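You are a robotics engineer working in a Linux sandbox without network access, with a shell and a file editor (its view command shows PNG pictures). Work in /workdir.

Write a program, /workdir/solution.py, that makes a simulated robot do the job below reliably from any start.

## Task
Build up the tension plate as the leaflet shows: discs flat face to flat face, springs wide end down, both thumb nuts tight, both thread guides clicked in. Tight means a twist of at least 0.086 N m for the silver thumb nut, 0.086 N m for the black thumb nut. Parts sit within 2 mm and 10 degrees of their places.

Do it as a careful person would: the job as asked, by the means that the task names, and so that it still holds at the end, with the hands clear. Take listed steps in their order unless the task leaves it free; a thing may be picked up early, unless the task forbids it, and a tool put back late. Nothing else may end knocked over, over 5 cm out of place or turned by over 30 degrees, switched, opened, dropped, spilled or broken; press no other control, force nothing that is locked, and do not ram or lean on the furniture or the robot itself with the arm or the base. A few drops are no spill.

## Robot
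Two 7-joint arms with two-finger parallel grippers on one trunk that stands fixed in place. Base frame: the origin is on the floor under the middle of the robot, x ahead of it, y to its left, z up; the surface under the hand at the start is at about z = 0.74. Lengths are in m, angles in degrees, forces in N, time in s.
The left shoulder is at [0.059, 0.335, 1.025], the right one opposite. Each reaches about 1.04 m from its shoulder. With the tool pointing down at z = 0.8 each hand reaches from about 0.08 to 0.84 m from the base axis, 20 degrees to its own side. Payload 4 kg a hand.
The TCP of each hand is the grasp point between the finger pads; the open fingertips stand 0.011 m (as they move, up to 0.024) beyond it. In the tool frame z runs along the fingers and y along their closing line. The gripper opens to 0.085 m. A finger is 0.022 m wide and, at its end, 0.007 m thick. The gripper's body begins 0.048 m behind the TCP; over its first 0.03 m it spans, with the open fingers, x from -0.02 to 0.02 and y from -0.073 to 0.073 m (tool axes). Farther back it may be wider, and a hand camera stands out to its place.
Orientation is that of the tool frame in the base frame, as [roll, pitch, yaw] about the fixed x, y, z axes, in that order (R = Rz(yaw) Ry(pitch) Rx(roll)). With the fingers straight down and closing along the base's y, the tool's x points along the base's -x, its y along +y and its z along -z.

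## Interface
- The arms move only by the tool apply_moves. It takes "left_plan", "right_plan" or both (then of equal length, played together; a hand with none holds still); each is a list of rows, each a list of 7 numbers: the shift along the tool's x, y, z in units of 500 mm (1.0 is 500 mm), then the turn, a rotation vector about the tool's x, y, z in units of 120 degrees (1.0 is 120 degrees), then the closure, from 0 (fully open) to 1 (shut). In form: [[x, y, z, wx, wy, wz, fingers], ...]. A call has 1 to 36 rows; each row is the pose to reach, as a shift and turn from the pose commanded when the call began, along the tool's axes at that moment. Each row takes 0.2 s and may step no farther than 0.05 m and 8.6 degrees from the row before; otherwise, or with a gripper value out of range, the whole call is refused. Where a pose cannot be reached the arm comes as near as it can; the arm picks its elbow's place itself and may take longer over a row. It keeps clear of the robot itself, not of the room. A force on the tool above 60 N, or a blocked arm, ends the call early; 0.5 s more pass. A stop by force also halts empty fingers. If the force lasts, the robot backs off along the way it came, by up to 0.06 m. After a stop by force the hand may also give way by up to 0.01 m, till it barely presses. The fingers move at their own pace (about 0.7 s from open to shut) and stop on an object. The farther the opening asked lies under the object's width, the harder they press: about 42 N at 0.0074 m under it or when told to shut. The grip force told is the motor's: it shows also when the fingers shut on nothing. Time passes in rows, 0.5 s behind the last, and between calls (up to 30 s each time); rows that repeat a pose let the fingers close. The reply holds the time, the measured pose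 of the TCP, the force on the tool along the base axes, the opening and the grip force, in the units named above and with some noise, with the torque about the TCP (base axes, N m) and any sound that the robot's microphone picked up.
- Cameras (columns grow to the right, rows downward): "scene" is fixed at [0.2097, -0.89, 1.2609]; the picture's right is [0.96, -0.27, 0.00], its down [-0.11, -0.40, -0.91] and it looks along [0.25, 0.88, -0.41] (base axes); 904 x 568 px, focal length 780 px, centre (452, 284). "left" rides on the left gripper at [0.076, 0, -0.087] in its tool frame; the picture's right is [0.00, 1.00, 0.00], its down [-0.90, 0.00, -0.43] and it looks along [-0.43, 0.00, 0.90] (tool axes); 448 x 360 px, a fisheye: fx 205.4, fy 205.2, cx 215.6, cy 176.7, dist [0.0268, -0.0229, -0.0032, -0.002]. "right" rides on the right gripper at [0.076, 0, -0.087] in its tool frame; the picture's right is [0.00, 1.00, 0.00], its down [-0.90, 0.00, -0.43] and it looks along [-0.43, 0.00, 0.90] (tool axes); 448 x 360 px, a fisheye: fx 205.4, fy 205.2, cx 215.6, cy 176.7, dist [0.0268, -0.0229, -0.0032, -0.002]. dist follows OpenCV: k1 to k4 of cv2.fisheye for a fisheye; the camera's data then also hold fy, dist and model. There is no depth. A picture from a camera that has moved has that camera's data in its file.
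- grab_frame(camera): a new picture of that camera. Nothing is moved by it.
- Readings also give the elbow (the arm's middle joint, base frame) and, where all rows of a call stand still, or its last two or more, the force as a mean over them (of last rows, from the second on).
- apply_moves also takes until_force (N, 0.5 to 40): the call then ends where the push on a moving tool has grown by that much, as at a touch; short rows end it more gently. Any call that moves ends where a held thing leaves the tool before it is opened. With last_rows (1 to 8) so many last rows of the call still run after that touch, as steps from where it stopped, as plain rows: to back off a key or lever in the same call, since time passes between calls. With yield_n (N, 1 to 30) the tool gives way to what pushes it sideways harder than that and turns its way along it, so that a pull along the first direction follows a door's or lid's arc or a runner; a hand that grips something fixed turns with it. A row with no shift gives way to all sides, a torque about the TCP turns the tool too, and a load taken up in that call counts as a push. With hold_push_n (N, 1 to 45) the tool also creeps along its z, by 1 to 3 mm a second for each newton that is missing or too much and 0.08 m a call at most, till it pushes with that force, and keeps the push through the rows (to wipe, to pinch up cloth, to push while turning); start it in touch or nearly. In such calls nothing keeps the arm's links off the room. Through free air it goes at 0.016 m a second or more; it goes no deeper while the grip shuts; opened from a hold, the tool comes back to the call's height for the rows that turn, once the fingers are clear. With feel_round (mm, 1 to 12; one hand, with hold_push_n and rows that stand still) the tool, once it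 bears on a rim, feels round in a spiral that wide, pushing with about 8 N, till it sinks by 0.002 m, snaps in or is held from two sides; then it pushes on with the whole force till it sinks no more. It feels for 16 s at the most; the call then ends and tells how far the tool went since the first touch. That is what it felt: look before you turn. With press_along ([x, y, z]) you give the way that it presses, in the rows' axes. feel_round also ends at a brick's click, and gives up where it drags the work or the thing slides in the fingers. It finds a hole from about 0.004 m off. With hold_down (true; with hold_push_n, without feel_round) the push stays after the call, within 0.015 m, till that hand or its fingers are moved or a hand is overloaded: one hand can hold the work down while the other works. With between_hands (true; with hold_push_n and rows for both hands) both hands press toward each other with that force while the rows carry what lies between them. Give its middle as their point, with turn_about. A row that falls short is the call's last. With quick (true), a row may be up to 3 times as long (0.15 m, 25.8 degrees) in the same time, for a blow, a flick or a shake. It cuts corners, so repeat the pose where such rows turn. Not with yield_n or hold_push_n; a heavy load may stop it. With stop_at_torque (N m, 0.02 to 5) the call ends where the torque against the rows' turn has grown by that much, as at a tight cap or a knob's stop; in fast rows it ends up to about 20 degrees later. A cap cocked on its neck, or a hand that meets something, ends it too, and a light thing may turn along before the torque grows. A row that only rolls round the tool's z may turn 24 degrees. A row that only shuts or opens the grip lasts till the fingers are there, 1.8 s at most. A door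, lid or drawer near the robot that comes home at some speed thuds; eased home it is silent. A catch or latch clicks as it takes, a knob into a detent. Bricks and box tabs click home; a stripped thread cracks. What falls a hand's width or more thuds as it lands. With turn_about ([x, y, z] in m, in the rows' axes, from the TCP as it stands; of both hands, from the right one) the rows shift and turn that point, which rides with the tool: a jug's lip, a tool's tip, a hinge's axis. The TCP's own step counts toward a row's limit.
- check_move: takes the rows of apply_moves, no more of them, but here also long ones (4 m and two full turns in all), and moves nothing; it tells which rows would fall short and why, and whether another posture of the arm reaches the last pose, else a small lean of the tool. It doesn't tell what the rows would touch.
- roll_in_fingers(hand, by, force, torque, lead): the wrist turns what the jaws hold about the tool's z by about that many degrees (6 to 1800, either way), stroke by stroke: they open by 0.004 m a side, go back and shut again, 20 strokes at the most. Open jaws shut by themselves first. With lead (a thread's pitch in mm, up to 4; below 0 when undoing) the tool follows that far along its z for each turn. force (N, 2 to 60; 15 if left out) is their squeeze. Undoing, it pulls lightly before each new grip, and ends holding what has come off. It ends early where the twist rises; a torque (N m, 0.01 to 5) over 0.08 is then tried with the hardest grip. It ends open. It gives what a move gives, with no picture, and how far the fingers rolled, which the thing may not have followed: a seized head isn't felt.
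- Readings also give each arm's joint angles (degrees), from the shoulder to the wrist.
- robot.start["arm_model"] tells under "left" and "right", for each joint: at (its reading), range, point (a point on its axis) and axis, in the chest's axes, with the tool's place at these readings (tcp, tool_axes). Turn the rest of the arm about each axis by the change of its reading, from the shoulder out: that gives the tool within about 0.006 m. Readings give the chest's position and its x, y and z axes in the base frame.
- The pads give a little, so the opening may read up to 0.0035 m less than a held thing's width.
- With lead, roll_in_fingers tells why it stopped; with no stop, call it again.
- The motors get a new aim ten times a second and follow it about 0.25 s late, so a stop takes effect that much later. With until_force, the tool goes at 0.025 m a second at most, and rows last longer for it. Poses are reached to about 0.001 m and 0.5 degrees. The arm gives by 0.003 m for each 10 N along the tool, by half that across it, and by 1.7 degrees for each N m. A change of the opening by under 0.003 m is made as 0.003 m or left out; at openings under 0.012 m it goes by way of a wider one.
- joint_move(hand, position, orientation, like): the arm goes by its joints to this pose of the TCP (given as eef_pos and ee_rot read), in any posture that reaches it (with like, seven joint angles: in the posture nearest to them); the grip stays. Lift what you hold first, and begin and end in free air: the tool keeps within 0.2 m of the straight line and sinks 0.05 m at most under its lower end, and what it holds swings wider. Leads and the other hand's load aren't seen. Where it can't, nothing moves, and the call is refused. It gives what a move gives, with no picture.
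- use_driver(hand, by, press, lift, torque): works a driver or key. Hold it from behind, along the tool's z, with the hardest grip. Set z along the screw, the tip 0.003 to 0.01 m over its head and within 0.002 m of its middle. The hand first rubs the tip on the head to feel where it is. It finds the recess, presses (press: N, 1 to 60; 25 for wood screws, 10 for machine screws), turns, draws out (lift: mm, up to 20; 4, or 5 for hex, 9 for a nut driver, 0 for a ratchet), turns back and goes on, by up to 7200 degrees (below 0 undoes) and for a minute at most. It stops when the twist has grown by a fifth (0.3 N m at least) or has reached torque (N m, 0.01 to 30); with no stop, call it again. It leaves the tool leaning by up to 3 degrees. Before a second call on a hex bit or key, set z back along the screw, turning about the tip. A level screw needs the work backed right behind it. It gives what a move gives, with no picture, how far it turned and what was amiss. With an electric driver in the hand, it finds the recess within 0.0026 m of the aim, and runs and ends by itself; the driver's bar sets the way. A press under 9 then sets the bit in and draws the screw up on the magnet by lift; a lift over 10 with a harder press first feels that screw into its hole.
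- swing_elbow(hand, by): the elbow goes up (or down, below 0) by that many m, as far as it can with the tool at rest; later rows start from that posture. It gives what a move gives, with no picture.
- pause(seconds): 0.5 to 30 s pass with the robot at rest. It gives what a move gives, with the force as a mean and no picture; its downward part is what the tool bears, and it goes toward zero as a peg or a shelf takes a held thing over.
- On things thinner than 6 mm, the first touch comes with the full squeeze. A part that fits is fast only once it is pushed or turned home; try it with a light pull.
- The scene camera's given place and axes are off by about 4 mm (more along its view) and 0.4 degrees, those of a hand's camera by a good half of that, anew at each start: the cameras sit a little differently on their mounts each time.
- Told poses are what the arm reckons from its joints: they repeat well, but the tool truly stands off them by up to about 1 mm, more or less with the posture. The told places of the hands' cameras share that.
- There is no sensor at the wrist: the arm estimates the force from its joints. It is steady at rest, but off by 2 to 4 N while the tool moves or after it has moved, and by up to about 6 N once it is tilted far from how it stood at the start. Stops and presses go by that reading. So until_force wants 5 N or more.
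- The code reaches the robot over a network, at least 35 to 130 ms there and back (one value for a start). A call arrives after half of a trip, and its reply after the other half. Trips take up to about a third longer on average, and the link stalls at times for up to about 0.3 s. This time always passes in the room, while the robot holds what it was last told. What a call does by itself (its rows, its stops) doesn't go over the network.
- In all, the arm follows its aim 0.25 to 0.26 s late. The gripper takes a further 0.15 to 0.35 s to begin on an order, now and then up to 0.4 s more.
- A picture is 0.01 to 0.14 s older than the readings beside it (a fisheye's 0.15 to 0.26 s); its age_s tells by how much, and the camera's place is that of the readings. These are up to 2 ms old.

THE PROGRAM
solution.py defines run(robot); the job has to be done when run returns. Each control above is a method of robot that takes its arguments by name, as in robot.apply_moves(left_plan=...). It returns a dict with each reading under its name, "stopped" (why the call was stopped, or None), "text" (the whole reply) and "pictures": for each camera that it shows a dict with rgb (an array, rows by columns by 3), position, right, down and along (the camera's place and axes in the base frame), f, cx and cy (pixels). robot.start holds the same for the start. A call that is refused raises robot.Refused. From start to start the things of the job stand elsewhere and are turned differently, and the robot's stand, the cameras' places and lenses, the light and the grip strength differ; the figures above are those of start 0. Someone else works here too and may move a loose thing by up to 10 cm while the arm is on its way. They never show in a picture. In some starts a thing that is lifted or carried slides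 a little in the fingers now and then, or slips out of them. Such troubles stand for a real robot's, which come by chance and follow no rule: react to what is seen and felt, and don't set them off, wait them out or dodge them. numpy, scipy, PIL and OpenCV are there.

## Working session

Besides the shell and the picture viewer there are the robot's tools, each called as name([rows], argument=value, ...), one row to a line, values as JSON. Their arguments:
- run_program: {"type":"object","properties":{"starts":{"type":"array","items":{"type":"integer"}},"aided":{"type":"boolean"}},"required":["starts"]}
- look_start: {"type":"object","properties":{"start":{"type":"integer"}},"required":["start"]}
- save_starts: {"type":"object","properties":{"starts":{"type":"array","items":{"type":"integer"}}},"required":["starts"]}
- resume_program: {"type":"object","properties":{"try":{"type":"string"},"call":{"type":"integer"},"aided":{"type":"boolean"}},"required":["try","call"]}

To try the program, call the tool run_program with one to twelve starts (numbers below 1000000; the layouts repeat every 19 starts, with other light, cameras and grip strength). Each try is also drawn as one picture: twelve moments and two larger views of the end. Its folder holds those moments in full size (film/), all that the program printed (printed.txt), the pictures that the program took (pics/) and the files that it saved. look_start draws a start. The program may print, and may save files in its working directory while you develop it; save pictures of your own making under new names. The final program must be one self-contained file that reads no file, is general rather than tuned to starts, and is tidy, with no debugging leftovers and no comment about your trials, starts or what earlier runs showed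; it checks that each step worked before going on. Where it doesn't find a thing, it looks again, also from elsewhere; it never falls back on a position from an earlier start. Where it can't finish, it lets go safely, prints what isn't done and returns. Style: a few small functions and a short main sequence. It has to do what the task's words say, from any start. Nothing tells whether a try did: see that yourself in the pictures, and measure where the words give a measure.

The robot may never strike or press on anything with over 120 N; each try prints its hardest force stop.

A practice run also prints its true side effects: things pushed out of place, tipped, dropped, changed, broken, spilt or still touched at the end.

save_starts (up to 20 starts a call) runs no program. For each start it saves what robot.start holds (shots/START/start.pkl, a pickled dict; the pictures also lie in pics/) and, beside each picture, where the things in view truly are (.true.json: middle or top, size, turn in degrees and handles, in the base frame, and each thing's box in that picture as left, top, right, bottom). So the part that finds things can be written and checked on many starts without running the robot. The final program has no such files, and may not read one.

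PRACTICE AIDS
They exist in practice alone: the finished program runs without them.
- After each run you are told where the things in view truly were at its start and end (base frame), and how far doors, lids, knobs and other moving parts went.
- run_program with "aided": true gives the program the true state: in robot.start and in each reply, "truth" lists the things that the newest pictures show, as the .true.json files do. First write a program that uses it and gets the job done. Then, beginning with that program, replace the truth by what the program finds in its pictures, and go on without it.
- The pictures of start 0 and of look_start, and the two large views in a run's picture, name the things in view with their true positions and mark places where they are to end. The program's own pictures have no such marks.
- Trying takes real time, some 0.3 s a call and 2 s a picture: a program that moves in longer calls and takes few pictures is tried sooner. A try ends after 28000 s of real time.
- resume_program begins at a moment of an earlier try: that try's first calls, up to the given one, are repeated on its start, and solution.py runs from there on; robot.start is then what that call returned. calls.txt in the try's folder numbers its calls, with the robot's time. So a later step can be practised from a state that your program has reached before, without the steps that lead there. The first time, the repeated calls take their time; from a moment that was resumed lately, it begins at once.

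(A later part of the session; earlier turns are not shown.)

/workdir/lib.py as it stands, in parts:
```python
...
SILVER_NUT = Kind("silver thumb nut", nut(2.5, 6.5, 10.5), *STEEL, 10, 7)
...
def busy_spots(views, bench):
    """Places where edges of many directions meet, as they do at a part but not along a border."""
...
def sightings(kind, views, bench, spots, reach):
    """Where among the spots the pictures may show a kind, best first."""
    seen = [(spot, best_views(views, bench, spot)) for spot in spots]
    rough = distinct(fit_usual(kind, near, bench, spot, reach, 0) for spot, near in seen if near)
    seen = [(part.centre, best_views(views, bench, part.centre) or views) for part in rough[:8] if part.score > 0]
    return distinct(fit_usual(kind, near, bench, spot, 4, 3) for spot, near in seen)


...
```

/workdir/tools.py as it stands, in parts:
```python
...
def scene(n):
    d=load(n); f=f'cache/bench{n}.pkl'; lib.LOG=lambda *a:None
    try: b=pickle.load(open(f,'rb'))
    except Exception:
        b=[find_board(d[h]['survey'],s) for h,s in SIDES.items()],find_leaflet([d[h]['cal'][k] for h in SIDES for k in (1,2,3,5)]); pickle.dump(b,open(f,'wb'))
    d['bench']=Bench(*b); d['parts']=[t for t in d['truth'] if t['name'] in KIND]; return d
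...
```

run_program(starts=[0,3,4,5,9,10,11,15,17,18], aided=true)

```text
start 0: the program ran to its end; ended at 2145 s after 1063 calls; force stops 0; side effects: none; picture: runs/013_start0/film.png
truly, at the start (base frame, m): white felt washer middle [0.369, 0.244, 0.762], turned 93.0 degrees; small tension disc middle [0.372, 0.188, 0.759], turned 93.0 degrees; small tension disc middle [0.375, 0.132, 0.762], turned 93.0 degrees; small spring seat middle [0.378, 0.076, 0.762], turned 93.0 degrees; small beehive spring middle [0.5, 0.238, 0.747], turned -151.0 degrees; blue spacer barrel middle [0.647, -0.376, 0.745], turned -175.0 degrees; red felt washer middle [0.369, -0.13, 0.762], turned 115.0 degrees; large tension disc middle [0.393, -0.181, 0.759], turned 115.0 degrees; large tension disc middle [0.416, -0.232, 0.762], turned 115.0 degrees; large spring seat middle [0.44, -0.282, 0.762], turned 115.0 degrees; large beehive spring middle [0.619, -0.293, 0.749], turned -65.0 degrees; silver thumb nut middle [0.562, 0.316, 0.748], turned -129.0 degrees; thread guide middle [0.611, 0.309, 0.747], turned -135.0 degrees; black thumb nut middle [0.565, -0.181, 0.748], turned 149.0 degrees; thread guide middle [0.567, -0.094, 0.755], turned -104.0 degrees; peg board middle [0.404, 0.162, 0.752], turned -87.0 degrees
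truly, at the end (base frame, m): small tension disc middle [0.53, -0.017, 0.778], turned 89.0 degrees; small tension disc middle [0.53, -0.017, 0.783], turned 161.0 degrees; small spring seat middle [0.53, -0.017, 0.785], turned 92.0 degrees; small beehive spring middle [0.529, -0.017, 0.794], turned -160.0 degrees; blue spacer barrel middle [0.53, -0.083, 0.779], turned -174.0 degrees; large tension disc middle [0.53, -0.083, 0.788], turned 126.0 degrees; large tension disc middle [0.53, -0.083, 0.793], turned 117.0 degrees; large spring seat middle [0.53, -0.083, 0.795], turned 111.0 degrees; large beehive spring middle [0.53, -0.083, 0.806], turned -68.0 degrees; silver thumb nut middle [0.53, -0.017, 0.809], turned -167.0 degrees; thread guide middle [0.53, -0.132, 0.779], turned -46.0 degrees; black thumb nut middle [0.53, -0.083, 0.823], turned -136.0 degrees; thread guide middle [0.53, 0.032, 0.779], turned 88.0 degrees; peg board middle [0.432, -0.194, 0.752], turned -65.0 degrees; peg board middle [0.404, 0.164, 0.752], turned -87.0 degrees

start 3: the program ran to its end; ended at 1542 s after 987 calls; force stops 0; side effects: none; picture: runs/013_start3/film.png
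truly, at the start (base frame, m): white felt washer middle [0.498, 0.333, 0.762], turned 86.0 degrees; small tension disc middle [0.493, 0.277, 0.759], turned 86.0 degrees; small tension disc middle [0.489, 0.222, 0.762], turned 86.0 degrees; small spring seat middle [0.485, 0.166, 0.762], turned 86.0 degrees; small beehive spring middle [0.343, 0.018, 0.747], turned -120.0 degrees; blue spacer barrel middle [0.373, -0.351, 0.745], turned -174.0 degrees; red felt washer middle [0.445, -0.216, 0.762], turned 90.0 degrees; large tension disc middle [0.445, -0.272, 0.759], turned 90.0 degrees; large tension disc middle [0.445, -0.328, 0.762], turned 90.0 degrees; large spring seat middle [0.445, -0.384, 0.762], turned 90.0 degrees; large beehive spring middle [0.667, -0.395, 0.749], turned -59.0 degrees; silver thumb nut middle [0.444, 0.054, 0.748], turned 157.0 degrees; thread guide middle [0.496, 0.025, 0.755], turned -91.0 degrees; black thumb nut middle [0.577, -0.255, 0.748], turned -160.0 degrees; thread guide middle [0.605, -0.471, 0.747], turned -177.0 degrees; peg board middle [0.475, -0.3, 0.752], turned -90.0 degrees
truly, at the end (base frame, m): white felt washer middle [0.498, 0.333, 0.762], turned 86.0 degrees; small tension disc middle [0.493, 0.277, 0.759], turned 86.0 degrees; small tension disc middle [0.489, 0.222, 0.762], turned 86.0 degrees; small spring seat middle [0.485, 0.166, 0.762], turned 86.0 degrees; small beehive spring middle [0.343, 0.018, 0.747], turned -120.0 degrees; blue spacer barrel middle [0.53, -0.082, 0.779], turned -172.0 degrees; red felt washer middle [0.445, -0.216, 0.762], turned 90.0 degrees; large tension disc middle [0.445, -0.272, 0.759], turned 90.0 degrees; large tension disc middle [0.445, -0.328, 0.762], turned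 90.0 degrees; large spring seat middle [0.445, -0.384, 0.762], turned 90.0 degrees; large beehive spring middle [0.667, -0.395, 0.749], turned -59.0 degrees; silver thumb nut middle [0.444, 0.054, 0.748], turned 157.0 degrees; thread guide middle [0.496, 0.025, 0.755], turned -91.0 degrees; black thumb nut middle [0.577, -0.255, 0.748], turned -160.0 degrees; thread guide middle [0.53, -0.132, 0.779], turned -93.0 degrees; peg board middle [0.475, -0.3, 0.752], turned -90.0 degrees
Stopped, because the thread guide was not found. Not done: thread guide at the left hole; white felt washer at the pre-tension post; red felt washer at the main post; lower large tension disc at the main post; lower small tension disc at the pre-tension post; small tension disc at the pre-tension post; large tension disc at the main post; large spring seat at the main post; small spring seat at the pre-tension post; small beehive spring at the pre-tension post; large beehive spring at the main post; black thumb nut at the main post; silver thumb nut at the pre-tension post

start 4: the program ran to its end; ended at 1189 s after 491 calls; force stops 0; side effects: none; picture: runs/013_start4/film.png
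truly, at the start (base frame, m): white felt washer middle [0.442, 0.41, 0.762], turned 85.0 degrees; small tension disc middle [0.437, 0.354, 0.759], turned 85.0 degrees; small tension disc middle [0.433, 0.298, 0.762], turned 85.0 degrees; small spring seat middle [0.428, 0.242, 0.762], turned 85.0 degrees; small beehive spring middle [0.485, 0.243, 0.757], turned 144.0 degrees; blue spacer barrel middle [0.331, -0.241, 0.745], turned 135.0 degrees; red felt washer middle [0.395, -0.116, 0.762], turned 90.0 degrees; large tension disc middle [0.395, -0.172, 0.759], turned 90.0 degrees; large tension disc middle [0.395, -0.228, 0.762], turned 90.0 degrees; large spring seat middle [0.395, -0.284, 0.762], turned 90.0 degrees; large beehive spring middle [0.456, -0.391, 0.749], turned 8.0 degrees; silver thumb nut middle [0.366, 0.319, 0.748], turned -152.0 degrees; thread guide middle [0.515, 0.394, 0.756], turned -178.0 degrees; black thumb nut middle [0.52, -0.376, 0.748], turned 145.0 degrees; thread guide middle [0.353, -0.052, 0.747], turned 57.0 degrees; peg board middle [0.465, 0.324, 0.752], turned -95.0 degrees
truly, at the end (base frame, m): small tension disc middle [0.48, 0.083, 0.778], turned 90.0 degrees; small tension disc middle [0.48, 0.083, 0.783], turned 93.0 degrees; small spring seat middle [0.48, 0.083, 0.785], turned 93.0 degrees; small beehive spring middle [0.479, 0.083, 0.794], turned 146.0 degrees; blue spacer barrel middle [0.48, 0.017, 0.779], turned 136.0 degrees; large tension disc middle [0.48, 0.017, 0.788], turned 89.0 degrees; large tension disc middle [0.48, 0.017, 0.793], turned 91.0 degrees; large spring seat middle [0.48, 0.017, 0.795], turned 62.0 degrees; large beehive spring middle [0.48, 0.017, 0.806], turned 10.0 degrees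; silver thumb nut middle [0.48, 0.083, 0.809], turned 166.0 degrees; thread guide middle [0.48, 0.132, 0.779], turned 99.0 degrees; black thumb nut middle [0.48, 0.017, 0.823], turned -122.0 degrees; thread guide middle [0.48, -0.032, 0.779], turned -89.0 degrees; peg board middle [0.465, 0.324, 0.752], turned -95.0 degrees; peg board middle [0.425, -0.2, 0.752], turned -90.0 degrees; orange heel lift middle [0.342, -0.76, 0.744], turned -84.0 degrees

start 5: the program did not end by itself; ended at 147 s after 96 calls; force stops 0; side effects: none; picture: runs/013_start5/film.png
truly, at the start (base frame, m): white felt washer middle [0.354, 0.446, 0.762], turned 92.0 degrees; small tension disc middle [0.355, 0.39, 0.759], turned 92.0 degrees; small tension disc middle [0.357, 0.334, 0.762], turned 92.0 degrees; small spring seat middle [0.358, 0.278, 0.762], turned 92.0 degrees; small beehive spring middle [0.249, 0.424, 0.747], turned -113.0 degrees; blue spacer barrel middle [0.388, 0.071, 0.753], turned -24.0 degrees; red felt washer middle [0.355, -0.032, 0.762], turned 62.0 degrees; large tension disc middle [0.329, -0.082, 0.759], turned 62.0 degrees; large tension disc middle [0.302, -0.131, 0.762], turned 62.0 degrees; large spring seat middle [0.276, -0.18, 0.762], turned 62.0 degrees; large beehive spring middle [0.337, 0.077, 0.749], turned 131.0 degrees; silver thumb nut middle [0.288, 0.375, 0.748], turned -167.0 degrees; thread guide middle [0.33, 0.208, 0.747], turned 116.0 degrees; black thumb nut middle [0.41, -0.138, 0.752], turned -95.0 degrees; thread guide middle [0.444, -0.299, 0.747], turned -46.0 degrees; leaflet middle [0.557, 0.11, 0.887], turned -91.0 degrees
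truly, at the end (base frame, m): white felt washer middle [0.354, 0.446, 0.762], turned 92.0 degrees; small tension disc middle [0.355, 0.39, 0.759], turned 92.0 degrees; small tension disc middle [0.357, 0.334, 0.762], turned 92.0 degrees; small spring seat middle [0.358, 0.278, 0.762], turned 92.0 degrees; small beehive spring middle [0.249, 0.424, 0.747], turned -113.0 degrees; blue spacer barrel middle [0.388, 0.071, 0.753], turned -24.0 degrees; red felt washer middle [0.355, -0.032, 0.762], turned 62.0 degrees; large tension disc middle [0.329, -0.082, 0.759], turned 62.0 degrees; large tension disc middle [0.302, -0.131, 0.762], turned 62.0 degrees; large spring seat middle [0.276, -0.18, 0.762], turned 62.0 degrees; large beehive spring middle [0.337, 0.077, 0.749], turned 131.0 degrees; silver thumb nut middle [0.288, 0.375, 0.748], turned -167.0 degrees; thread guide middle [0.33, 0.208, 0.747], turned 116.0 degrees; black thumb nut middle [0.41, -0.138, 0.752], turned -95.0 degrees; thread guide middle [0.444, -0.299, 0.747], turned -46.0 degrees; peg board middle [0.342, -0.12, 0.752], turned -118.0 degrees

start 9: the program ran to its end; ended at 307 s after 172 calls; force stops 0; side effects: none; picture: runs/013_start9/film.png
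truly, at the start (base frame, m): white felt washer middle [0.543, 0.307, 0.762], turned 89.0 degrees; small tension disc middle [0.541, 0.251, 0.759], turned 89.0 degrees; small tension disc middle [0.54, 0.195, 0.762], turned 89.0 degrees; small spring seat middle [0.538, 0.139, 0.762], turned 89.0 degrees; small beehive spring middle [0.443, 0.207, 0.747], turned -105.0 degrees; blue spacer barrel middle [0.483, -0.169, 0.745], turned -38.0 degrees; red felt washer middle [0.52, -0.227, 0.762], turned 89.0 degrees; large tension disc middle [0.519, -0.283, 0.759], turned 89.0 degrees; large tension disc middle [0.518, -0.339, 0.762], turned 89.0 degrees; large spring seat middle [0.517, -0.395, 0.762], turned 89.0 degrees; large beehive spring middle [0.421, -0.2, 0.749], turned 1.0 degrees; silver thumb nut middle [0.64, -0.101, 0.748], turned 39.0 degrees; thread guide middle [0.542, -0.086, 0.755], turned -82.0 degrees; black thumb nut middle [0.454, -0.439, 0.748], turned -114.0 degrees; thread guide middle [0.443, -0.081, 0.747], turned 20.0 degrees; peg board middle [0.571, 0.222, 0.752], turned -91.0 degrees
truly, at the end (base frame, m): white felt washer middle [0.543, 0.307, 0.762], turned 89.0 degrees; small tension disc middle [0.541, 0.251, 0.759], turned 89.0 degrees; small tension disc middle [0.54, 0.195, 0.762], turned 89.0 degrees; small spring seat middle [0.538, 0.139, 0.762], turned 89.0 degrees; small beehive spring middle [0.443, 0.207, 0.747], turned -105.0 degrees; blue spacer barrel middle [0.581, -0.083, 0.815], turned -38.0 degrees; red felt washer middle [0.52, -0.227, 0.762], turned 89.0 degrees; large tension disc middle [0.519, -0.283, 0.759], turned 89.0 degrees; large tension disc middle [0.518, -0.339, 0.762], turned 89.0 degrees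; large spring seat middle [0.517, -0.395, 0.762], turned 89.0 degrees; large beehive spring middle [0.421, -0.2, 0.749], turned 1.0 degrees; silver thumb nut middle [0.64, -0.101, 0.748], turned 39.0 degrees; thread guide middle [0.542, -0.086, 0.755], turned -82.0 degrees; black thumb nut middle [0.454, -0.439, 0.748], turned -114.0 degrees; thread guide middle [0.489, -0.051, 0.747], turned 179.0 degrees; leaflet middle [0.734, -0.05, 0.887], turned -90.0 degrees
^^^^^^^^^^^^^^^^^^^^^^^^^^^^^^^^^^^^^^^^^^^^^^^^^^^^^^^^^^^^^^^
  File "solution.py", line 747, in <lambda>
    for _, pose in min(tours, key=lambda tour: sum(cost for cost, _ in tour) + 0.3 * abs(tour[0][1].yaw - 90 * hand.side)):
                                               ~~~^^^^^^^^^^^^^^^^^^^^^^^^^^
  File "solution.py", line 747, in <genexpr>
    for _, pose in min(tours, key=lambda tour: sum(cost for cost, _ in tour) + 0.3 * abs(tour[0][1].yaw - 90 * hand.side)):
                                                            ^^^^^^^
TypeError: cannot unpack non-iterable NoneType object

start 10: the program did not end by itself; ended at 136 s after 96 calls; force stops 0; side effects: none; picture: runs/013_start10/film.png
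truly, at the start (base frame, m): white felt washer middle [0.437, 0.316, 0.762], turned 80.0 degrees; small tension disc middle [0.427, 0.261, 0.759], turned 80.0 degrees; small tension disc middle [0.418, 0.206, 0.762], turned 80.0 degrees; small spring seat middle [0.408, 0.151, 0.762], turned 80.0 degrees; small beehive spring middle [0.348, 0.27, 0.747], turned -109.0 degrees; blue spacer barrel middle [0.609, -0.256, 0.745], turned 141.0 degrees; red felt washer middle [0.395, -0.166, 0.762], turned 90.0 degrees; large tension disc middle [0.395, -0.222, 0.759], turned 90.0 degrees; large tension disc middle [0.395, -0.278, 0.762], turned 90.0 degrees; large spring seat middle [0.395, -0.334, 0.762], turned 90.0 degrees; large beehive spring middle [0.338, -0.296, 0.749], turned 155.0 degrees; silver thumb nut middle [0.288, 0.112, 0.748], turned -6.0 degrees; thread guide middle [0.441, 0.141, 0.756], turned 92.0 degrees; black thumb nut middle [0.493, -0.169, 0.751], turned -38.0 degrees; thread guide middle [0.297, -0.204, 0.747], turned 156.0 degrees; leaflet middle [0.613, 0.012, 0.887], turned -92.0 degrees
truly, at the end (base frame, m): white felt washer middle [0.437, 0.316, 0.762], turned 80.0 degrees; small tension disc middle [0.418, 0.206, 0.762], turned 80.0 degrees; small spring seat middle [0.408, 0.151, 0.762], turned 80.0 degrees; small beehive spring middle [0.348, 0.27, 0.747], turned -109.0 degrees; blue spacer barrel middle [0.609, -0.256, 0.745], turned 141.0 degrees; red felt washer middle [0.395, -0.166, 0.762], turned 90.0 degrees; large tension disc middle [0.395, -0.222, 0.759], turned 90.0 degrees; large tension disc middle [0.395, -0.278, 0.762], turned 90.0 degrees; large spring seat middle [0.395, -0.334, 0.762], turned 90.0 degrees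; large beehive spring middle [0.338, -0.296, 0.749], turned 155.0 degrees; silver thumb nut middle [0.288, 0.112, 0.748], turned -6.0 degrees; thread guide middle [0.441, 0.141, 0.756], turned 92.0 degrees; black thumb nut middle [0.493, -0.169, 0.751], turned -38.0 degrees; thread guide middle [0.297, -0.204, 0.747], turned 156.0 degrees; leaflet middle [0.613, 0.012, 0.887], turned -92.0 degrees; peg board middle [0.425, -0.25, 0.752], turned -90.0 degrees

start 11: the program ran to its end; ended at 414 s after 216 calls; force stops 0; side effects: none; picture: runs/013_start11/film.png
truly, at the start (base frame, m): white felt washer middle [0.395, 0.284, 0.762], turned 90.0 degrees; small tension disc middle [0.395, 0.228, 0.759], turned 90.0 degrees; small tension disc middle [0.395, 0.172, 0.762], turned 90.0 degrees; small spring seat middle [0.395, 0.116, 0.762], turned 90.0 degrees; small beehive spring middle [0.596, 0.245, 0.747], turned -59.0 degrees; blue spacer barrel middle [0.295, -0.367, 0.745], turned -144.0 degrees; red felt washer middle [0.373, -0.197, 0.762], turned 99.0 degrees; large tension disc middle [0.382, -0.253, 0.759], turned 99.0 degrees; large tension disc middle [0.391, -0.308, 0.762], turned 99.0 degrees; large spring seat middle [0.4, -0.363, 0.762], turned 99.0 degrees; large beehive spring middle [0.329, -0.022, 0.749], turned 8.0 degrees; silver thumb nut middle [0.297, 0.169, 0.748], turned -49.0 degrees; thread guide middle [0.562, -0.051, 0.746], turned -51.0 degrees; black thumb nut middle [0.382, -0.039, 0.748], turned 162.0 degrees; thread guide middle [0.63, -0.3, 0.747], turned 159.0 degrees; leaflet middle [0.634, -0.05, 0.887], turned -90.0 degrees
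truly, at the end (base frame, m): white felt washer middle [0.395, 0.284, 0.762], turned 90.0 degrees; small tension disc middle [0.395, 0.228, 0.759], turned 90.0 degrees; small tension disc middle [0.395, 0.172, 0.762], turned 90.0 degrees; small spring seat middle [0.395, 0.116, 0.762], turned 90.0 degrees; small beehive spring middle [0.596, 0.245, 0.747], turned -59.0 degrees; blue spacer barrel middle [0.479, -0.083, 0.779], turned -145.0 degrees; red felt washer middle [0.373, -0.197, 0.762], turned 99.0 degrees; large tension disc middle [0.382, -0.253, 0.759], turned 99.0 degrees; large tension disc middle [0.391, -0.308, 0.762], turned 99.0 degrees; large spring seat middle [0.4, -0.363, 0.762], turned 99.0 degrees; large beehive spring middle [0.329, -0.022, 0.749], turned 8.0 degrees; silver thumb nut middle [0.297, 0.169, 0.748], turned -49.0 degrees; thread guide middle [0.562, -0.051, 0.746], turned -51.0 degrees; black thumb nut middle [0.382, -0.039, 0.748], turned 162.0 degrees; thread guide middle [0.63, -0.3, 0.747], turned 159.0 degrees; peg board middle [0.416, -0.276, 0.752], turned -81.0 degrees
Stopped, because there is no room to take the thread guide. Not done: thread guide at the right hole; thread guide at the left hole; white felt washer at the pre-tension post; red felt washer at the main post; lower large tension disc at the main post; lower small tension disc at the pre-tension post; small tension disc at the pre-tension post; large tension disc at the main post; large spring seat at the main post; small spring seat at the pre-tension post; small beehive spring at the pre-tension post; large beehive spring at the main post; black thumb nut at the main post; silver thumb nut at the pre-tension post

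start 15: the program ran to its end; ended at 513 s after 262 calls; force stops 0; side effects: none; picture: runs/013_start15/film.png
truly, at the start (base frame, m): white felt washer middle [0.448, 0.222, 0.762], turned 88.0 degrees; small tension disc middle [0.447, 0.166, 0.759], turned 88.0 degrees; small tension disc middle [0.445, 0.11, 0.762], turned 88.0 degrees; small spring seat middle [0.443, 0.054, 0.762], turned 88.0 degrees; small beehive spring middle [0.354, -0.044, 0.747], turned 122.0 degrees; blue spacer barrel middle [0.431, -0.108, 0.745], turned -143.0 degrees; red felt washer middle [0.46, -0.248, 0.762], turned 95.0 degrees; large tension disc middle [0.464, -0.304, 0.759], turned 95.0 degrees; large tension disc middle [0.469, -0.36, 0.762], turned 95.0 degrees; large spring seat middle [0.473, -0.416, 0.762], turned 95.0 degrees; silver thumb nut middle [0.573, -0.04, 0.756], turned 172.0 degrees; thread guide middle [0.559, 0.295, 0.747], turned -92.0 degrees; black thumb nut middle [0.596, -0.488, 0.748], turned 91.0 degrees; thread guide middle [0.407, -0.48, 0.747], turned -23.0 degrees; peg board middle [0.476, 0.137, 0.752], turned -92.0 degrees; leaflet middle [0.669, -0.045, 0.887], turned -92.0 degrees
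truly, at the end (base frame, m): white felt washer middle [0.448, 0.222, 0.762], turned 88.0 degrees; small tension disc middle [0.447, 0.166, 0.759], turned 88.0 degrees; small tension disc middle [0.445, 0.11, 0.762], turned 88.0 degrees; small spring seat middle [0.443, 0.054, 0.762], turned 88.0 degrees; small beehive spring middle [0.354, -0.044, 0.747], turned 122.0 degrees; blue spacer barrel middle [0.53, -0.133, 0.779], turned -143.0 degrees; red felt washer middle [0.46, -0.248, 0.762], turned 95.0 degrees; large tension disc middle [0.464, -0.304, 0.759], turned 95.0 degrees; large tension disc middle [0.469, -0.36, 0.762], turned 95.0 degrees; large spring seat middle [0.473, -0.416, 0.762], turned 95.0 degrees; silver thumb nut middle [0.573, -0.04, 0.756], turned 172.0 degrees; thread guide middle [0.559, 0.295, 0.747], turned -92.0 degrees; black thumb nut middle [0.596, -0.488, 0.748], turned 91.0 degrees; thread guide middle [0.407, -0.48, 0.747], turned -23.0 degrees; peg board middle [0.496, -0.33, 0.752], turned -85.0 degrees; peg board middle [0.476, 0.137, 0.752], turned -92.0 degrees
Stopped, because there is no room to take the thread guide. Not done: thread guide at the right hole; thread guide at the left hole; white felt washer at the pre-tension post; red felt washer at the main post; lower large tension disc at the main post; lower small tension disc at the pre-tension post; small tension disc at the pre-tension post; large tension disc at the main post; large spring seat at the main post; small spring seat at the pre-tension post; small beehive spring at the pre-tension post; large beehive spring at the main post; black thumb nut at the main post; silver thumb nut at the pre-tension post

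start 17: the program ran to its end; ended at 752 s after 434 calls; force stops 1, the hardest at 60 N; side effects: none; picture: runs/013_start17/film.png
truly, at the start (base frame, m): white felt washer middle [0.448, 0.373, 0.762], turned 97.0 degrees; small tension disc middle [0.455, 0.318, 0.759], turned 97.0 degrees; small tension disc middle [0.461, 0.262, 0.762], turned 97.0 degrees; small spring seat middle [0.468, 0.207, 0.762], turned 97.0 degrees; small beehive spring middle [0.624, 0.245, 0.747], turned -161.0 degrees; blue spacer barrel middle [0.531, -0.218, 0.745], turned 4.0 degrees; red felt washer middle [0.363, -0.093, 0.762], turned 94.0 degrees; large tension disc middle [0.367, -0.149, 0.759], turned 94.0 degrees; large tension disc middle [0.371, -0.205, 0.762], turned 94.0 degrees; large spring seat middle [0.375, -0.26, 0.762], turned 94.0 degrees; large beehive spring middle [0.578, 0.131, 0.749], turned 123.0 degrees; silver thumb nut middle [0.472, 0.072, 0.75], turned 88.0 degrees; thread guide middle [0.502, 0.144, 0.747], turned 52.0 degrees; black thumb nut middle [0.532, -0.296, 0.748], turned -71.0 degrees; thread guide middle [0.543, -0.138, 0.747], turned 60.0 degrees; leaflet middle [0.684, 0.0, 0.887], turned -90.0 degrees
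truly, at the end (base frame, m): white felt washer middle [0.448, 0.373, 0.762], turned 97.0 degrees; small tension disc middle [0.455, 0.318, 0.759], turned 97.0 degrees; small tension disc middle [0.461, 0.262, 0.762], turned 97.0 degrees; small spring seat middle [0.468, 0.207, 0.762], turned 97.0 degrees; small beehive spring middle [0.624, 0.245, 0.747], turned -161.0 degrees; blue spacer barrel middle [0.53, -0.033, 0.779], turned 5.0 degrees; red felt washer middle [0.363, -0.093, 0.762], turned 94.0 degrees; large tension disc middle [0.367, -0.149, 0.759], turned 94.0 degrees; large tension disc middle [0.371, -0.205, 0.762], turned 94.0 degrees; large spring seat middle [0.375, -0.26, 0.762], turned 94.0 degrees; large beehive spring middle [0.578, 0.131, 0.749], turned 123.0 degrees; silver thumb nut middle [0.472, 0.072, 0.75], turned 88.0 degrees; thread guide middle [0.53, -0.082, 0.779], turned -100.0 degrees; black thumb nut middle [0.532, -0.296, 0.748], turned -71.0 degrees; thread guide middle [0.44, -0.002, 0.747], turned -166.0 degrees; peg board middle [0.488, 0.294, 0.752], turned -83.0 degrees
Stopped, because the left hand did not get there (stopped in row 4 (left hand): the held thing left the tool; the commanded pose is now the measured one). Not done: thread guide at the left hole; white felt washer at the pre-tension post; red felt washer at the main post; lower large tension disc at the main post; lower small tension disc at the pre-tension post; small tension disc at the pre-tension post; large tension disc at the main post; large spring seat at the main post; small spring seat at the pre-tension post; small beehive spring at the pre-tension post; large beehive spring at the main post; black thumb nut at the main post; silver thumb nut at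 the pre-tension post

start 18: the program ran to its end; ended at 1260 s after 687 calls; force stops 0; side effects: none; picture: runs/013_start18/film.png
truly, at the start (base frame, m): white felt washer middle [0.374, 0.306, 0.762], turned 80.0 degrees; small tension disc middle [0.365, 0.251, 0.759], turned 80.0 degrees; small tension disc middle [0.356, 0.196, 0.762], turned 80.0 degrees; small spring seat middle [0.346, 0.141, 0.762], turned 80.0 degrees; small beehive spring middle [0.366, 0.073, 0.747], turned 36.0 degrees; blue spacer barrel middle [0.304, -0.275, 0.745], turned -161.0 degrees; red felt washer middle [0.416, -0.247, 0.762], turned 79.0 degrees; large tension disc middle [0.406, -0.302, 0.759], turned 79.0 degrees; large tension disc middle [0.395, -0.357, 0.762], turned 79.0 degrees; large spring seat middle [0.384, -0.412, 0.762], turned 79.0 degrees; large beehive spring middle [0.308, -0.002, 0.749], turned -85.0 degrees; silver thumb nut middle [0.244, 0.049, 0.748], turned 65.0 degrees; thread guide middle [0.597, 0.217, 0.747], turned -131.0 degrees; black thumb nut middle [0.483, -0.01, 0.752], turned -100.0 degrees; thread guide middle [0.347, -0.081, 0.747], turned -27.0 degrees; leaflet middle [0.584, -0.05, 0.887], turned -90.0 degrees
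truly, at the end (base frame, m): small tension disc middle [0.43, -0.017, 0.778], turned 84.0 degrees; small tension disc middle [0.43, -0.017, 0.783], turned -18.0 degrees; small spring seat middle [0.43, -0.017, 0.784], turned 73.0 degrees; small beehive spring middle [0.43, -0.017, 0.794], turned 32.0 degrees; blue spacer barrel middle [0.43, -0.083, 0.779], turned -159.0 degrees; large tension disc middle [0.43, -0.083, 0.788], turned 88.0 degrees; large tension disc middle [0.43, -0.083, 0.793], turned 77.0 degrees; large spring seat middle [0.43, -0.083, 0.794], turned 67.0 degrees; large beehive spring middle [0.43, -0.083, 0.806], turned -83.0 degrees; silver thumb nut middle [0.244, 0.049, 0.748], turned 65.0 degrees; thread guide middle [0.43, -0.132, 0.779], turned -136.0 degrees; black thumb nut middle [0.483, -0.01, 0.752], turned -100.0 degrees; thread guide middle [0.43, 0.032, 0.779], turned 116.0 degrees; leaflet middle [0.587, -0.055, 0.887], turned -91.0 degrees; peg board middle [0.39, 0.218, 0.752], turned -100.0 degrees; peg board middle [0.43, -0.335, 0.752], turned -101.0 degrees
^^^^^^^^^^^^^^^^^^^^^^^^^^^^^^^^^^^^^^^^^^^^^^^^^^^^^^^^^^^^^^^
  File "solution.py", line 747, in <lambda>
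    for _, pose in min(tours, key=lambda tour: sum(cost for cost, _ in tour) + 0.3 * abs(tour[0][1].yaw - 90 * hand.side)):
                                               ~~~^^^^^^^^^^^^^^^^^^^^^^^^^^
  File "solution.py", line 747, in <genexpr>
    for _, pose in min(tours, key=lambda tour: sum(cost for cost, _ in tour) + 0.3 * abs(tour[0][1].yaw - 90 * hand.side)):
                                                            ^^^^^^^
TypeError: cannot unpack non-iterable NoneType object
```

```bash
cd /workdir; for n in 5 10; do echo == $n; tail -4 runs/013_start$n/log.txt | cut -c1-200; cat runs/013_start$n/printed.txt | tail -5; tail -2 runs/013_start$n/calls.txt; done; cat > lg.sh <<'E'
#!/bin/bash
# usage: lg.sh run [from-pattern] [lines]
grep -v -E '^#.*look|^stock|^calib|^peg|^plate|^leaflet' runs/$1/log.txt | awk '!/^#/ || /stopped|heard|joint/' | grep -v ' joint ' | sed -E 's/np.float64//g; s/array//g; s/; the commanded pose.*//; s/the force on the tool changed by as much as was asked/FORCE/; s/ j \[[^]]*\]//; s/([0-9]\.[0-9]{2})[0-9]{4,}/\1/g; s/ +/ /g; s/Grip\(pose=Pose\(place=//' | cut -c1-230
E
chmod +x lg.sh; ./lg.sh 013_start9 | head -30
```

```text
== 5
stock blue spacer barrel [-41.19 -28.11  13.  ] 1 0.61 |
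stock black thumb nut [ -19.   -238.33    8.5 ] 1 0.41 | [-36.7  72.8  16.5] -1 0.10 | [-40.3 -68.   16.5] 1 0.08 |
stock large beehive spring [-92.7 -23.    9. ] 1 0.65 | [-179.8  325.     9. ] 1 0.32 | [-36.8   79.33  17.  ] 1 0.23 | [-38.2  -75.83  17.  ] 1 0.21 |
stock small beehive spring [-181.47  324.2     7.  ] 1 0.70 | [-42.   -71.19  15.  ] -1 0.24 | [-42.    71.69  15.  ] -1 0.24 | [ 35.69 -75.39  15.  ] -1 0.20 |
95 146.5 s apply_moves
96 146.5 s grab_frame
== 10
stock large tension disc [ -85.31 -221.91   19.6 ] -1 0.68 | [ -85.31 -277.95   21.8 ] 1 0.66 | [-52.47 261.27  19.6 ] -1 0.32 | [-59.61 209.14  19.6 ] -1 0.32 |
stock small tension disc [-52.78 261.68  19.6 ] -1 0.67 | [-61.85 206.35  21.8 ] 1 0.52 | [-45.04 316.91  21.8 ] 1 0.05 |
stock white felt washer [-43.54 316.5   22.5 ] 1 0.75 |
stock blue spacer barrel [ 128.67 -256.2     5.  ] 1 0.75 |
95 136.1 s apply_moves
96 136.1 s grab_frame
#28 t=54.2 apply r n=9 {'until_force': 9} [0.5803, -0.0501, 0.7976] [180.0, 0.0, 90.2] F [-1.5, -0.7, 1.9] w 0.0 26.7 stopped in row 7 (right hand): FORCE
#73 t=122.3 apply l n=9 {'until_force': 9} [0.5811, -0.0507, 0.7973] [179.9, 0.0, -90.5] F [-0.1, -0.5, 0.1] w 0.0 26.2 stopped in row 6 (left hand): FORCE
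===== blue spacer barrel at the main post
inspect blue spacer barrel [ -96.3 -118.81 5. ] -> [ -96.76 -118.86 5. ] [0. 0. 1.] 1.01
grip right ([ -96.76, -118.86, 25.6 ]), yaw=-90, tilt=0), width=(24.0), opening=38, way=([-0., -0., 1.]))
width 23.59 24.0
#114 t=211.2 apply r n=17 {'until_force': 8} [0.5803, -0.083, 0.8347] [-179.9, 0.0, 90.1] F [2.5, 0.5, 1.7] w 0.0236 32.5 stopped in row 8 (right hand): FORCE
foot below the mouth 12.45
===== thread guide at the right hole
inspect thread guide [-37.71 -36.31 14.5 ] -> [-40.54 -43.88 22. ] [ 0.64 0.12 -0.76] 0.03
inspect thread guide [-137. -31.24 6.5 ] -> [-137. -31.14 6.5 ] [0.94 0.34 0. ] 0.61
grip right None
any grip right ([-130.4 , -28.8 , 25.94]), yaw=(-160.41), tilt=0), width=(13.0), opening=27, way=([-0., -0., 1.]))
width 12.9 13.0
inspect thread guide [-90.32 0.23 6. ] -> [-90.95 0.3 6.5 ] [0.03 1. 0. ] 0.43
inspect thread guide [-37.71 -36.31 14.5 ] -> [-43.32 -44.38 14.47] [-0.86 -0.51 0. ] 0.01
Traceback (most recent call last):
 File "solution.py", line 1214, in run
 try: _run(Spy(robot))
 ~~~~^^^^^^^^^^^^
 File "solution.py", line 1172, in run
 job.work()
 ~~~~~~~~^^
 File "solution.py", line 1129, in work
 self.do(self.todo[0])
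 ~~~~~~~^^^^^^^^^^^^^^
 File "solution.py", line 1112, in do
 hand = self.fetch(step)
 File "solution.py", line 1095, in fetch
 part = self.locate(step)
```

```bash
cd /workdir && ./lg.sh 013_start17 | tail -42; echo; ./lg.sh 013_start0 | head -60
```

```text
inspect thread guide [-89.97 -0.13 6. ] -> [-89.72 -0.52 6.5 ] [-0. 1. 0.] 0.46
grip right ([-89.78, 14.07, 27.51]), yaw=(-89.77), tilt=25), width=(13.0), opening=27, way=([-0.37, 0. , 0.93]))
width 12.7 13.0
foot below the mouth 6.40
#167 t=293.1 apply r n=17 {'until_force': 20} [0.5309, -0.0822, 0.8162] [179.8, -0.3, 90.3] F [-0.8, 0.0, 2.5] w 0.0 19.5 heard: snap | stopped in row 15 (right hand): FORCE
proud 0.02 True
===== thread guide at the left hole
inspect thread guide [-75.1 -59.91 12. ] -> [-83.69 -56.8 12. ] [-0.09 1. 0. ] 0.12
inspect thread guide [ 90.22 190.02 6.5 ] -> [ 87.46 188.57 6.5 ] [-1. 0. 0.] 0.21
inspect thread guide [ -0.12 -147.22 6.49] -> [ 5.9 -151.18 6.5 ] [0.5 0.86 0. ] 0.17
inspect thread guide [99.11 3.19 6.5 ] -> [99.54 -3.73 14.22] [-0.06 0.56 -0.83] 0.26
inspect thread guide [ 13. -138.72 6.5 ] -> [ 13.39 -138.35 6.5 ] [0.47 0.88 0. ] 0.44
inspect thread guide [ 20.02 -126.49 6.5 ] -> [ 15.91 -133.41 12.53] [0.2 0.37 0.91] 0.33
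inspect thread guide [23.3 87.39 40.5 ] -> [22.44 83.94 40.5 ] [-1. 0.02 0. ] 0.19
inspect thread guide [ 93.53 200.09 6.5 ] -> [ 94.86 200.41 6.5 ] [ 1. -0. 0.] 0.14
inspect thread guide [-19. 84.53 40.5 ] -> [-13.31 83.35 40.5 ] [-0.03 -1. 0. ] 0.09
grip right None
any grip right ([ 16.69, -132.18, 25.94]), yaw=(-118.14), tilt=0), width=(13.0), opening=27, way=([-0., -0., 1.]))
width 12.7 13.0
inspect thread guide [-89.97 -0.47 6. ] -> [-90.04 -2.26 6.5 ] [-0. -1. 0.] 0.40
inspect thread guide [ 20.02 -126.49 6.5 ] -> [ 17.34 -125.75 6.5 ] [0.1 0.99 0. ] 0.01
inspect thread guide [23.3 87.39 40.5 ] -> [22.53 85.69 40.5 ] [-1. 0. 0.] 0.20
inspect thread guide [ 93.53 200.09 6.5 ] -> [ 99.1 196.34 14.41] [-0.02 0.51 -0.86] 0.23
inspect thread guide [-19. 84.53 40.5 ] -> [-21.2 80.14 43.98] [0.73 0.09 0.68] 0.12
grip left ([-90.04, -16.85, 27.51]), yaw=(89.99), tilt=25), width=(13.0), opening=27, way=([-0. , -0.42, 0.91]))
#366 t=624.6 apply l n=21 [0.505, 0.0938, 0.7948] [-180.0, 2.1, -44.4] F [1.0, -0.7, 0.7] w 0.0293 5.6 stops so far: 1, the hardest at 60 N | stopped in row 4 (left hand): the force on the tool passed its limit at 60 N (the readin
TROUBLE the left hand did not get there (stopped in row 4 (left hand): the force on the tool passed its limit at 60 N (the readings are from after the stop)
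===== thread guide at the left hole
#367 t=625.8 apply l n=21 [0.5051, 0.0927, 0.859] [-180.0, 2.1, -44.4] F [0.0, 0.1, 1.2] w 0.0256 0.0 stops so far: 1, the hardest at 60 N | stopped in row 4 (left hand): the held thing left the tool
inspect thread guide [-90.04 -2.26 6.5 ] -> [-89.98 -2.19 6.5 ] [-0. -1. 0.] 0.45
grip left ([-89.98, -16.78, 27.51]), yaw=(89.99), tilt=25), width=(13.0), opening=27, way=([-0. , -0.42, 0.91]))
TROUBLE the left hand did not get there (out of reach)
===== thread guide at the left hole
inspect thread guide [-89.98 -2.19 6.5 ] -> [-89.96 -2.25 6.5 ] [-0. -1. 0.] 0.44
inspect thread guide [ 20.02 -126.49 6.5 ] -> [ 25.74 -125.57 6.5 ] [-0.09 1. 0. ] 0.00
inspect thread guide [23.3 87.39 40.5 ] -> [22.65 83.85 40.5 ] [-1. 0. 0.] 0.20
inspect thread guide [ 93.53 200.09 6.5 ] -> [ 91.5 201.46 6.5 ] [ 1. -0.02 0. ] 0.21
inspect thread guide [-19. 84.53 40.5 ] -> [-13.24 83.98 40.5 ] [0.05 1. 0. ] 0.09
grip left ([-90.02, -16.83, 27.5 ]), yaw=(89.77), tilt=25), width=(13.0), opening=27, way=([-0. , -0.42, 0.91]))
#431 t=744.3 apply l n=21 [0.5155, 0.0812, 0.8378] [-179.8, -1.4, -45.0] F [0.8, 1.1, 3.8] w 0.0267 0.1 stops so far: 1, the hardest at 60 N | stopped in row 4 (left hand): the held thing left the tool
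TROUBLE the left hand did not get there (stopped in row 4 (left hand): the held thing left the tool
END cpu 71.08

#28 t=41.3 apply r n=9 {'until_force': 9} [0.5298, -0.0494, 0.7977] [179.8, 0.1, 90.0] F [0.0, -0.2, 0.5] w 0.0 33.6 stopped in row 7 (right hand): FORCE
#73 t=111.3 apply l n=9 {'until_force': 9} [0.5299, -0.05, 0.797] [-179.6, 0.0, -90.0] F [-0.7, 1.3, 1.5] w 0.0 29.9 stopped in row 7 (left hand): FORCE
===== blue spacer barrel at the main post
inspect blue spacer barrel [ 117.2 -326.28 5. ] -> [ 117.08 -326.28 5. ] [0. 0. 1.] 0.96
grip right ([ 117.08, -326.28, 25.6 ]), yaw=-90, tilt=0), width=(24.0), opening=38, way=([-0., -0., 1.]))
width 24.1 24.0
foot below the mouth 47.40
===== thread guide at the right hole
inspect thread guide [ 37.1 -43.69 14.5 ] -> [ 37.32 -43.74 14.5 ] [-0.26 -0.96 0. ] 0.30
inspect thread guide [ 81.19 359.12 6.48] -> [ 80.88 359.45 6.93] [-0.7 -0.71 -0.06] 0.55
grip left None
any grip left ([ 75.97, 354.48, 25.98]), yaw=(45.37), tilt=0), width=(13.0), opening=27, way=([-0., -0., 1.]))
width 12.9 13.0
inspect thread guide [-110.21 10.21 6. ] -> [-106.07 11.71 6.5 ] [0. 1. 0.] 0.41
inspect thread guide [ 37.1 -43.69 14.5 ] -> [ 37.27 -43.62 14.5 ] [-0.22 -0.98 0. ] 0.28
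inspect thread guide [-85. -24.87 16.48] -> [-82.31 -25.67 11.92] [0.82 0.57 0. ] 0.07
inspect thread guide [-24.22 -41.28 40.5 ] -> [-19.94 -42.04 40.5 ] [ 0.12 -0.99 0. ] 0.07
inspect thread guide [ 70.78 348.63 6.48] -> [ 67.66 353.53 6.5 ] [ 0.98 -0.19 0. ] 0.05
grip right ([-106.02, 26.29, 27.5 ]), yaw=(-90.22), tilt=25), width=(13.0), opening=27, way=([0. , 0.42, 0.91]))
width 12.9 13.0
foot below the mouth 5.88
#215 t=384.4 apply r n=17 {'until_force': 20} [0.5305, -0.1306, 0.8161] [179.7, -0.1, 90.0] F [-0.8, -0.9, 1.4] w 0.0 33.4 heard: snap | stopped in row 15 (right hand): FORCE
proud 0.23 True
===== thread guide at the left hole
inspect thread guide [ 37.1 -43.69 14.5 ] -> [ 37.26 -43.53 14.5 ] [-0.26 -0.97 0. ] 0.26
inspect thread guide [ 70.78 348.63 6.48] -> [ 64.39 347.2 6.5 ] [ 0.98 -0.22 0. ] 0.04
inspect thread guide [92.89 0.39 6.5 ] -> [96.47 5.69 12.88] [-0.31 -0.03 0.95] 0.20
inspect thread guide [-60.72 112.72 16.5 ] -> [-56.46 108.15 12. ] [ 0.9 -0.44 0. ] 0.06
inspect thread guide [-85. -24.87 16.48] -> [-83.37 -25.28 12. ] [0.89 0.45 0. ] 0.07
inspect thread guide [ 36.98 -43.67 14.5 ] -> [ 37.19 -43.62 14.5 ] [-0.26 -0.96 0. ] 0.27
inspect thread guide [23.5 87.59 40.5 ] -> [22.61 84.6 40.5 ] [-1. -0.02 0. ] 0.18
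inspect thread guide [-23.8 84.3 40.5] -> [-25.48 85.76 40.5 ] [ 1. -0.05 0. ] 0.09
inspect thread guide [ 49.67 -63.5 10. ] -> [ 50.78 -62.68 11.87] [-0.06 0.54 0.84] 0.01
inspect thread guide [101.11 205.81 6.48] -> [ 99.08 202.13 12.23] [ 0.06 -0.48 0.87] 0.19
inspect thread guide [ 32.69 -51.11 14.5 ] -> [ 35.69 -49.32 20.9 ] [-0.09 0.31 0.95] 0.25
inspect thread guide [21.22 92.8 40.5 ] -> [22.33 84.31 41.24] [-1. 0. -0.06] 0.20
inspect thread guide [ 35.48 388.69 6.5 ] -> [ 42.7 386.17 6.5 ] [0.36 0.93 0. ] 0.08
inspect thread guide [-27.09 85. 40.5 ] -> [-23.24 77.58 40.5 ] [1. 0. 0.] 0.10
inspect thread guide [ 50.2 -63.67 10. ] -> [ 50.47 -67.96 12.71] [-0.06 0.37 0.93] 0.03
TROUBLE the thread guide was not found
===== thread guide at the left hole
inspect thread guide [ 36.98 -43.81 14.5 ] -> [ 37.15 -43.54 14.5 ] [-0.26 -0.97 0. ] 0.31
inspect thread guide [23.53 91.52 40.5 ] -> [22.4 85.56 40.5 ] [-1. 0. 0.] 0.18
inspect thread guide [93.69 7.77 6.5 ] -> [96.57 11.59 8.96] [ 0.81 -0.03 0.59] 0.22
inspect thread guide [ 49.89 -65.39 10. ] -> [ 50.57 -70.06 12.25] [-0.07 0.48 0.87] 0.01
inspect thread guide [-18.78 91.61 40.5 ] -> [-22.88 90.93 40.5 ] [ 1. -0.04 0. ] 0.08
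grip left None
any grip right ([ 44.09, -44.4 , 33.48]), yaw=(-7.00), tilt=0), width=(26.0), opening=40, way=([0.37, 0. , 0.93]))
width 26.5 26.0
inspect thread guide [-110.32 10.21 6. ] -> [-110.44 11.08 6.5 ] [-0.12 -0.99 0. ] 0.44
inspect thread guide [23.53 91.52 40.5 ] -> [22.53 84.17 40.5 ] [-1. -0.04 0. ] 0.19
inspect thread guide [93.69 7.77 6.5 ] -> [96.69 9.56 8.92] [0.81 0. 0.59] 0.19
inspect thread guide [ 49.89 -65.39 10. ] -> [ 49.67 -63.92 11.55] [ 0.99 -0.04 0.12] 0.01
inspect thread guide [-18.78 91.61 40.5 ] -> [-12.57 91.71 40.5 ] [ 0.05 -1. 0. ] 0.08
grip left ([-112.22, -3.4 , 27.5 ]), yaw=(82.99), tilt=25), width=(13.0), opening=27, way=([-0.05, -0.42, 0.91]))
#613 t=1035.0 apply l n=21 [0.5107, 0.0422, 0.8381] [-179.9, 0.0, -45.1] F [-0.9, 0.6, 0.9] w 0.0272 0.0 stopped in row 3 (left hand): the held thing left the tool
TROUBLE the left hand did not get there (stopped in row 3 (left hand): the held thing left the tool
===== thread guide at the left hole
inspect thread guide [-110.44 11.08 6.5 ] -> [-110.46 11.08 6.5 ] [-0.11 -0.99 0. ] 0.48
grip left ([-112.05, -3.42, 27.5 ]), yaw=(83.72), tilt=25), width=(13.0), opening=27, way=([-0.05, -0.42, 0.91]))
```

```bash
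cd /workdir && grep -B3 -A3 -E '^#(366|431) ' runs/013_start17/log.txt | cut -c1-250; echo;  grep -B2 -A1 -E '^#613 ' runs/013_start0/log.txt | cut -c1-250; echo; cat runs/013_start5/printed.txt; ls -la runs/013_start5 | head; grep -h "END cpu" runs/013*/log.txt; python3 - <<'E'
from tools import *
import tracemalloc
d=scene(5); B=d['bench']; V=d['views']+d['cal']
tracemalloc.start()
spots=busy_spots(V,B); print(tracemalloc.get_traced_memory()); tracemalloc.reset_peak()
S=sightings(SILVER_NUT,V,B,spots[:40],8); print(tracemalloc.get_traced_memory())
import resource; print(resource.getrusage(0).ru_maxrss)
E
```

```text
inspect thread guide [-19.    84.53  40.5 ] -> [-21.2   80.14  43.98] [0.73 0.09 0.68] 0.12
#365 check_move {} every row is in reach
grip left Grip(pose=Pose(place=array([-90.04, -16.85,  27.51]), yaw=np.float64(89.99999999999999), tilt=25), width=np.float64(13.0), opening=27, way=array([-0.  , -0.42,  0.91]))
#366 t=624.6 apply l n=21  [0.505, 0.0938, 0.7948] [-180.0, 2.1, -44.4] F [1.0, -0.7, 0.7] w 0.0293 5.6 j [44, 46, 27, 92, -24, 50, 36] stops so far: 1, the hardest at 60 N | stopped in row 4 (left hand): the force on the tool passed its limit at 60 
TROUBLE the left hand did not get there (stopped in row 4 (left hand): the force on the tool passed its limit at 60 N (the readings are from after the stop); the commanded pose is now the measured one)
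===== thread guide at the left hole
#367 t=625.8 apply l n=21  [0.5051, 0.0927, 0.859] [-180.0, 2.1, -44.4] F [0.0, 0.1, 1.2] w 0.0256 0.0 j [46, 40, 29, 89, -21, 58, 34] stops so far: 1, the hardest at 60 N | stopped in row 4 (left hand): the held thing left the tool; the commanded po
--
inspect thread guide [-19.    84.53  40.5 ] -> [-13.24  83.98  40.5 ] [0.05 1.   0.  ] 0.09
#430 check_move {} every row is in reach
grip left Grip(pose=Pose(place=array([-90.02, -16.83,  27.5 ]), yaw=np.float64(89.77777777777779), tilt=25), width=np.float64(13.0), opening=27, way=array([-0.  , -0.42,  0.91]))
#431 t=744.3 apply l n=21  [0.5155, 0.0812, 0.8378] [-179.8, -1.4, -45.0] F [0.8, 1.1, 3.8] w 0.0267 0.1 j [49, 43, 34, 91, -29, 54, 40] stops so far: 1, the hardest at 60 N | stopped in row 4 (left hand): the held thing left the tool; the commanded 
TROUBLE the left hand did not get there (stopped in row 4 (left hand): the held thing left the tool; the commanded pose is now the measured one)
#432 t=749.1 apply l n=21  [0.332, 0.3799, 0.9911] [179.7, -0.3, -152.4] F [1.4, -0.3, -0.6] w 0.0267 0.0 j [17, -1, 27, 118, 1, 63, 162] stops so far: 1, the hardest at 60 N
#433 t=750.4 apply l n=4  [0.3202, 0.4007, 1.0] [180.0, -0.4, -159.9] F [2.0, 0.5, -0.7] w 0.0267 0.0 j [15, -3, 29, 118, 2, 65, 174] stops so far: 1, the hardest at 60 N

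#612 check_move {} every row is in reach
grip left Grip(pose=Pose(place=array([-112.22,   -3.4 ,   27.5 ]), yaw=np.float64(82.99999999999997), tilt=25), width=np.float64(13.0), opening=27, way=array([-0.05, -0.42,  0.91]))
#613 t=1035.0 apply l n=21  [0.5107, 0.0422, 0.8381] [-179.9, 0.0, -45.1] F [-0.9, 0.6, 0.9] w 0.0272 0.0 j [46, 43, 22, 85, -18, 55, 27] stopped in row 3 (left hand): the held thing left the tool; the commanded pose is now the measured one
TROUBLE the left hand did not get there (stopped in row 3 (left hand): the held thing left the tool; the commanded pose is now the measured one)

total 19420
drwxr-xr-x  4 agent agent     4096 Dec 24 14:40 .
drwxr-xr-x 42 agent agent     4096 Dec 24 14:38 ..
-rw-r--r--  1 agent agent     2092 Jan  1  1970 calls.txt
drwxr-xr-x  2 agent agent     4096 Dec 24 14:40 film
-rw-r--r--  1 agent agent  1371313 Jan  1  1970 film.png
-rw-r--r--  1 agent agent 18416580 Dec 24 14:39 k001_bench.pkl
-rw-r--r--  1 agent agent    10251 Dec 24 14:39 log.txt
drwxr-xr-x  2 agent agent     4096 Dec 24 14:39 pics
-rw-r--r--  1 agent agent        0 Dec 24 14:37 printed.txt
END cpu 122.916975904
END cpu 123.423082328
END cpu 130.865759323
END cpu 71.085660612
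END cpu 70.412372192
END cpu 152.700386127
END cpu 37.272660852
END cpu 36.551299094
(199258559, 245991275)
(247999190, 253116431)
499792
```

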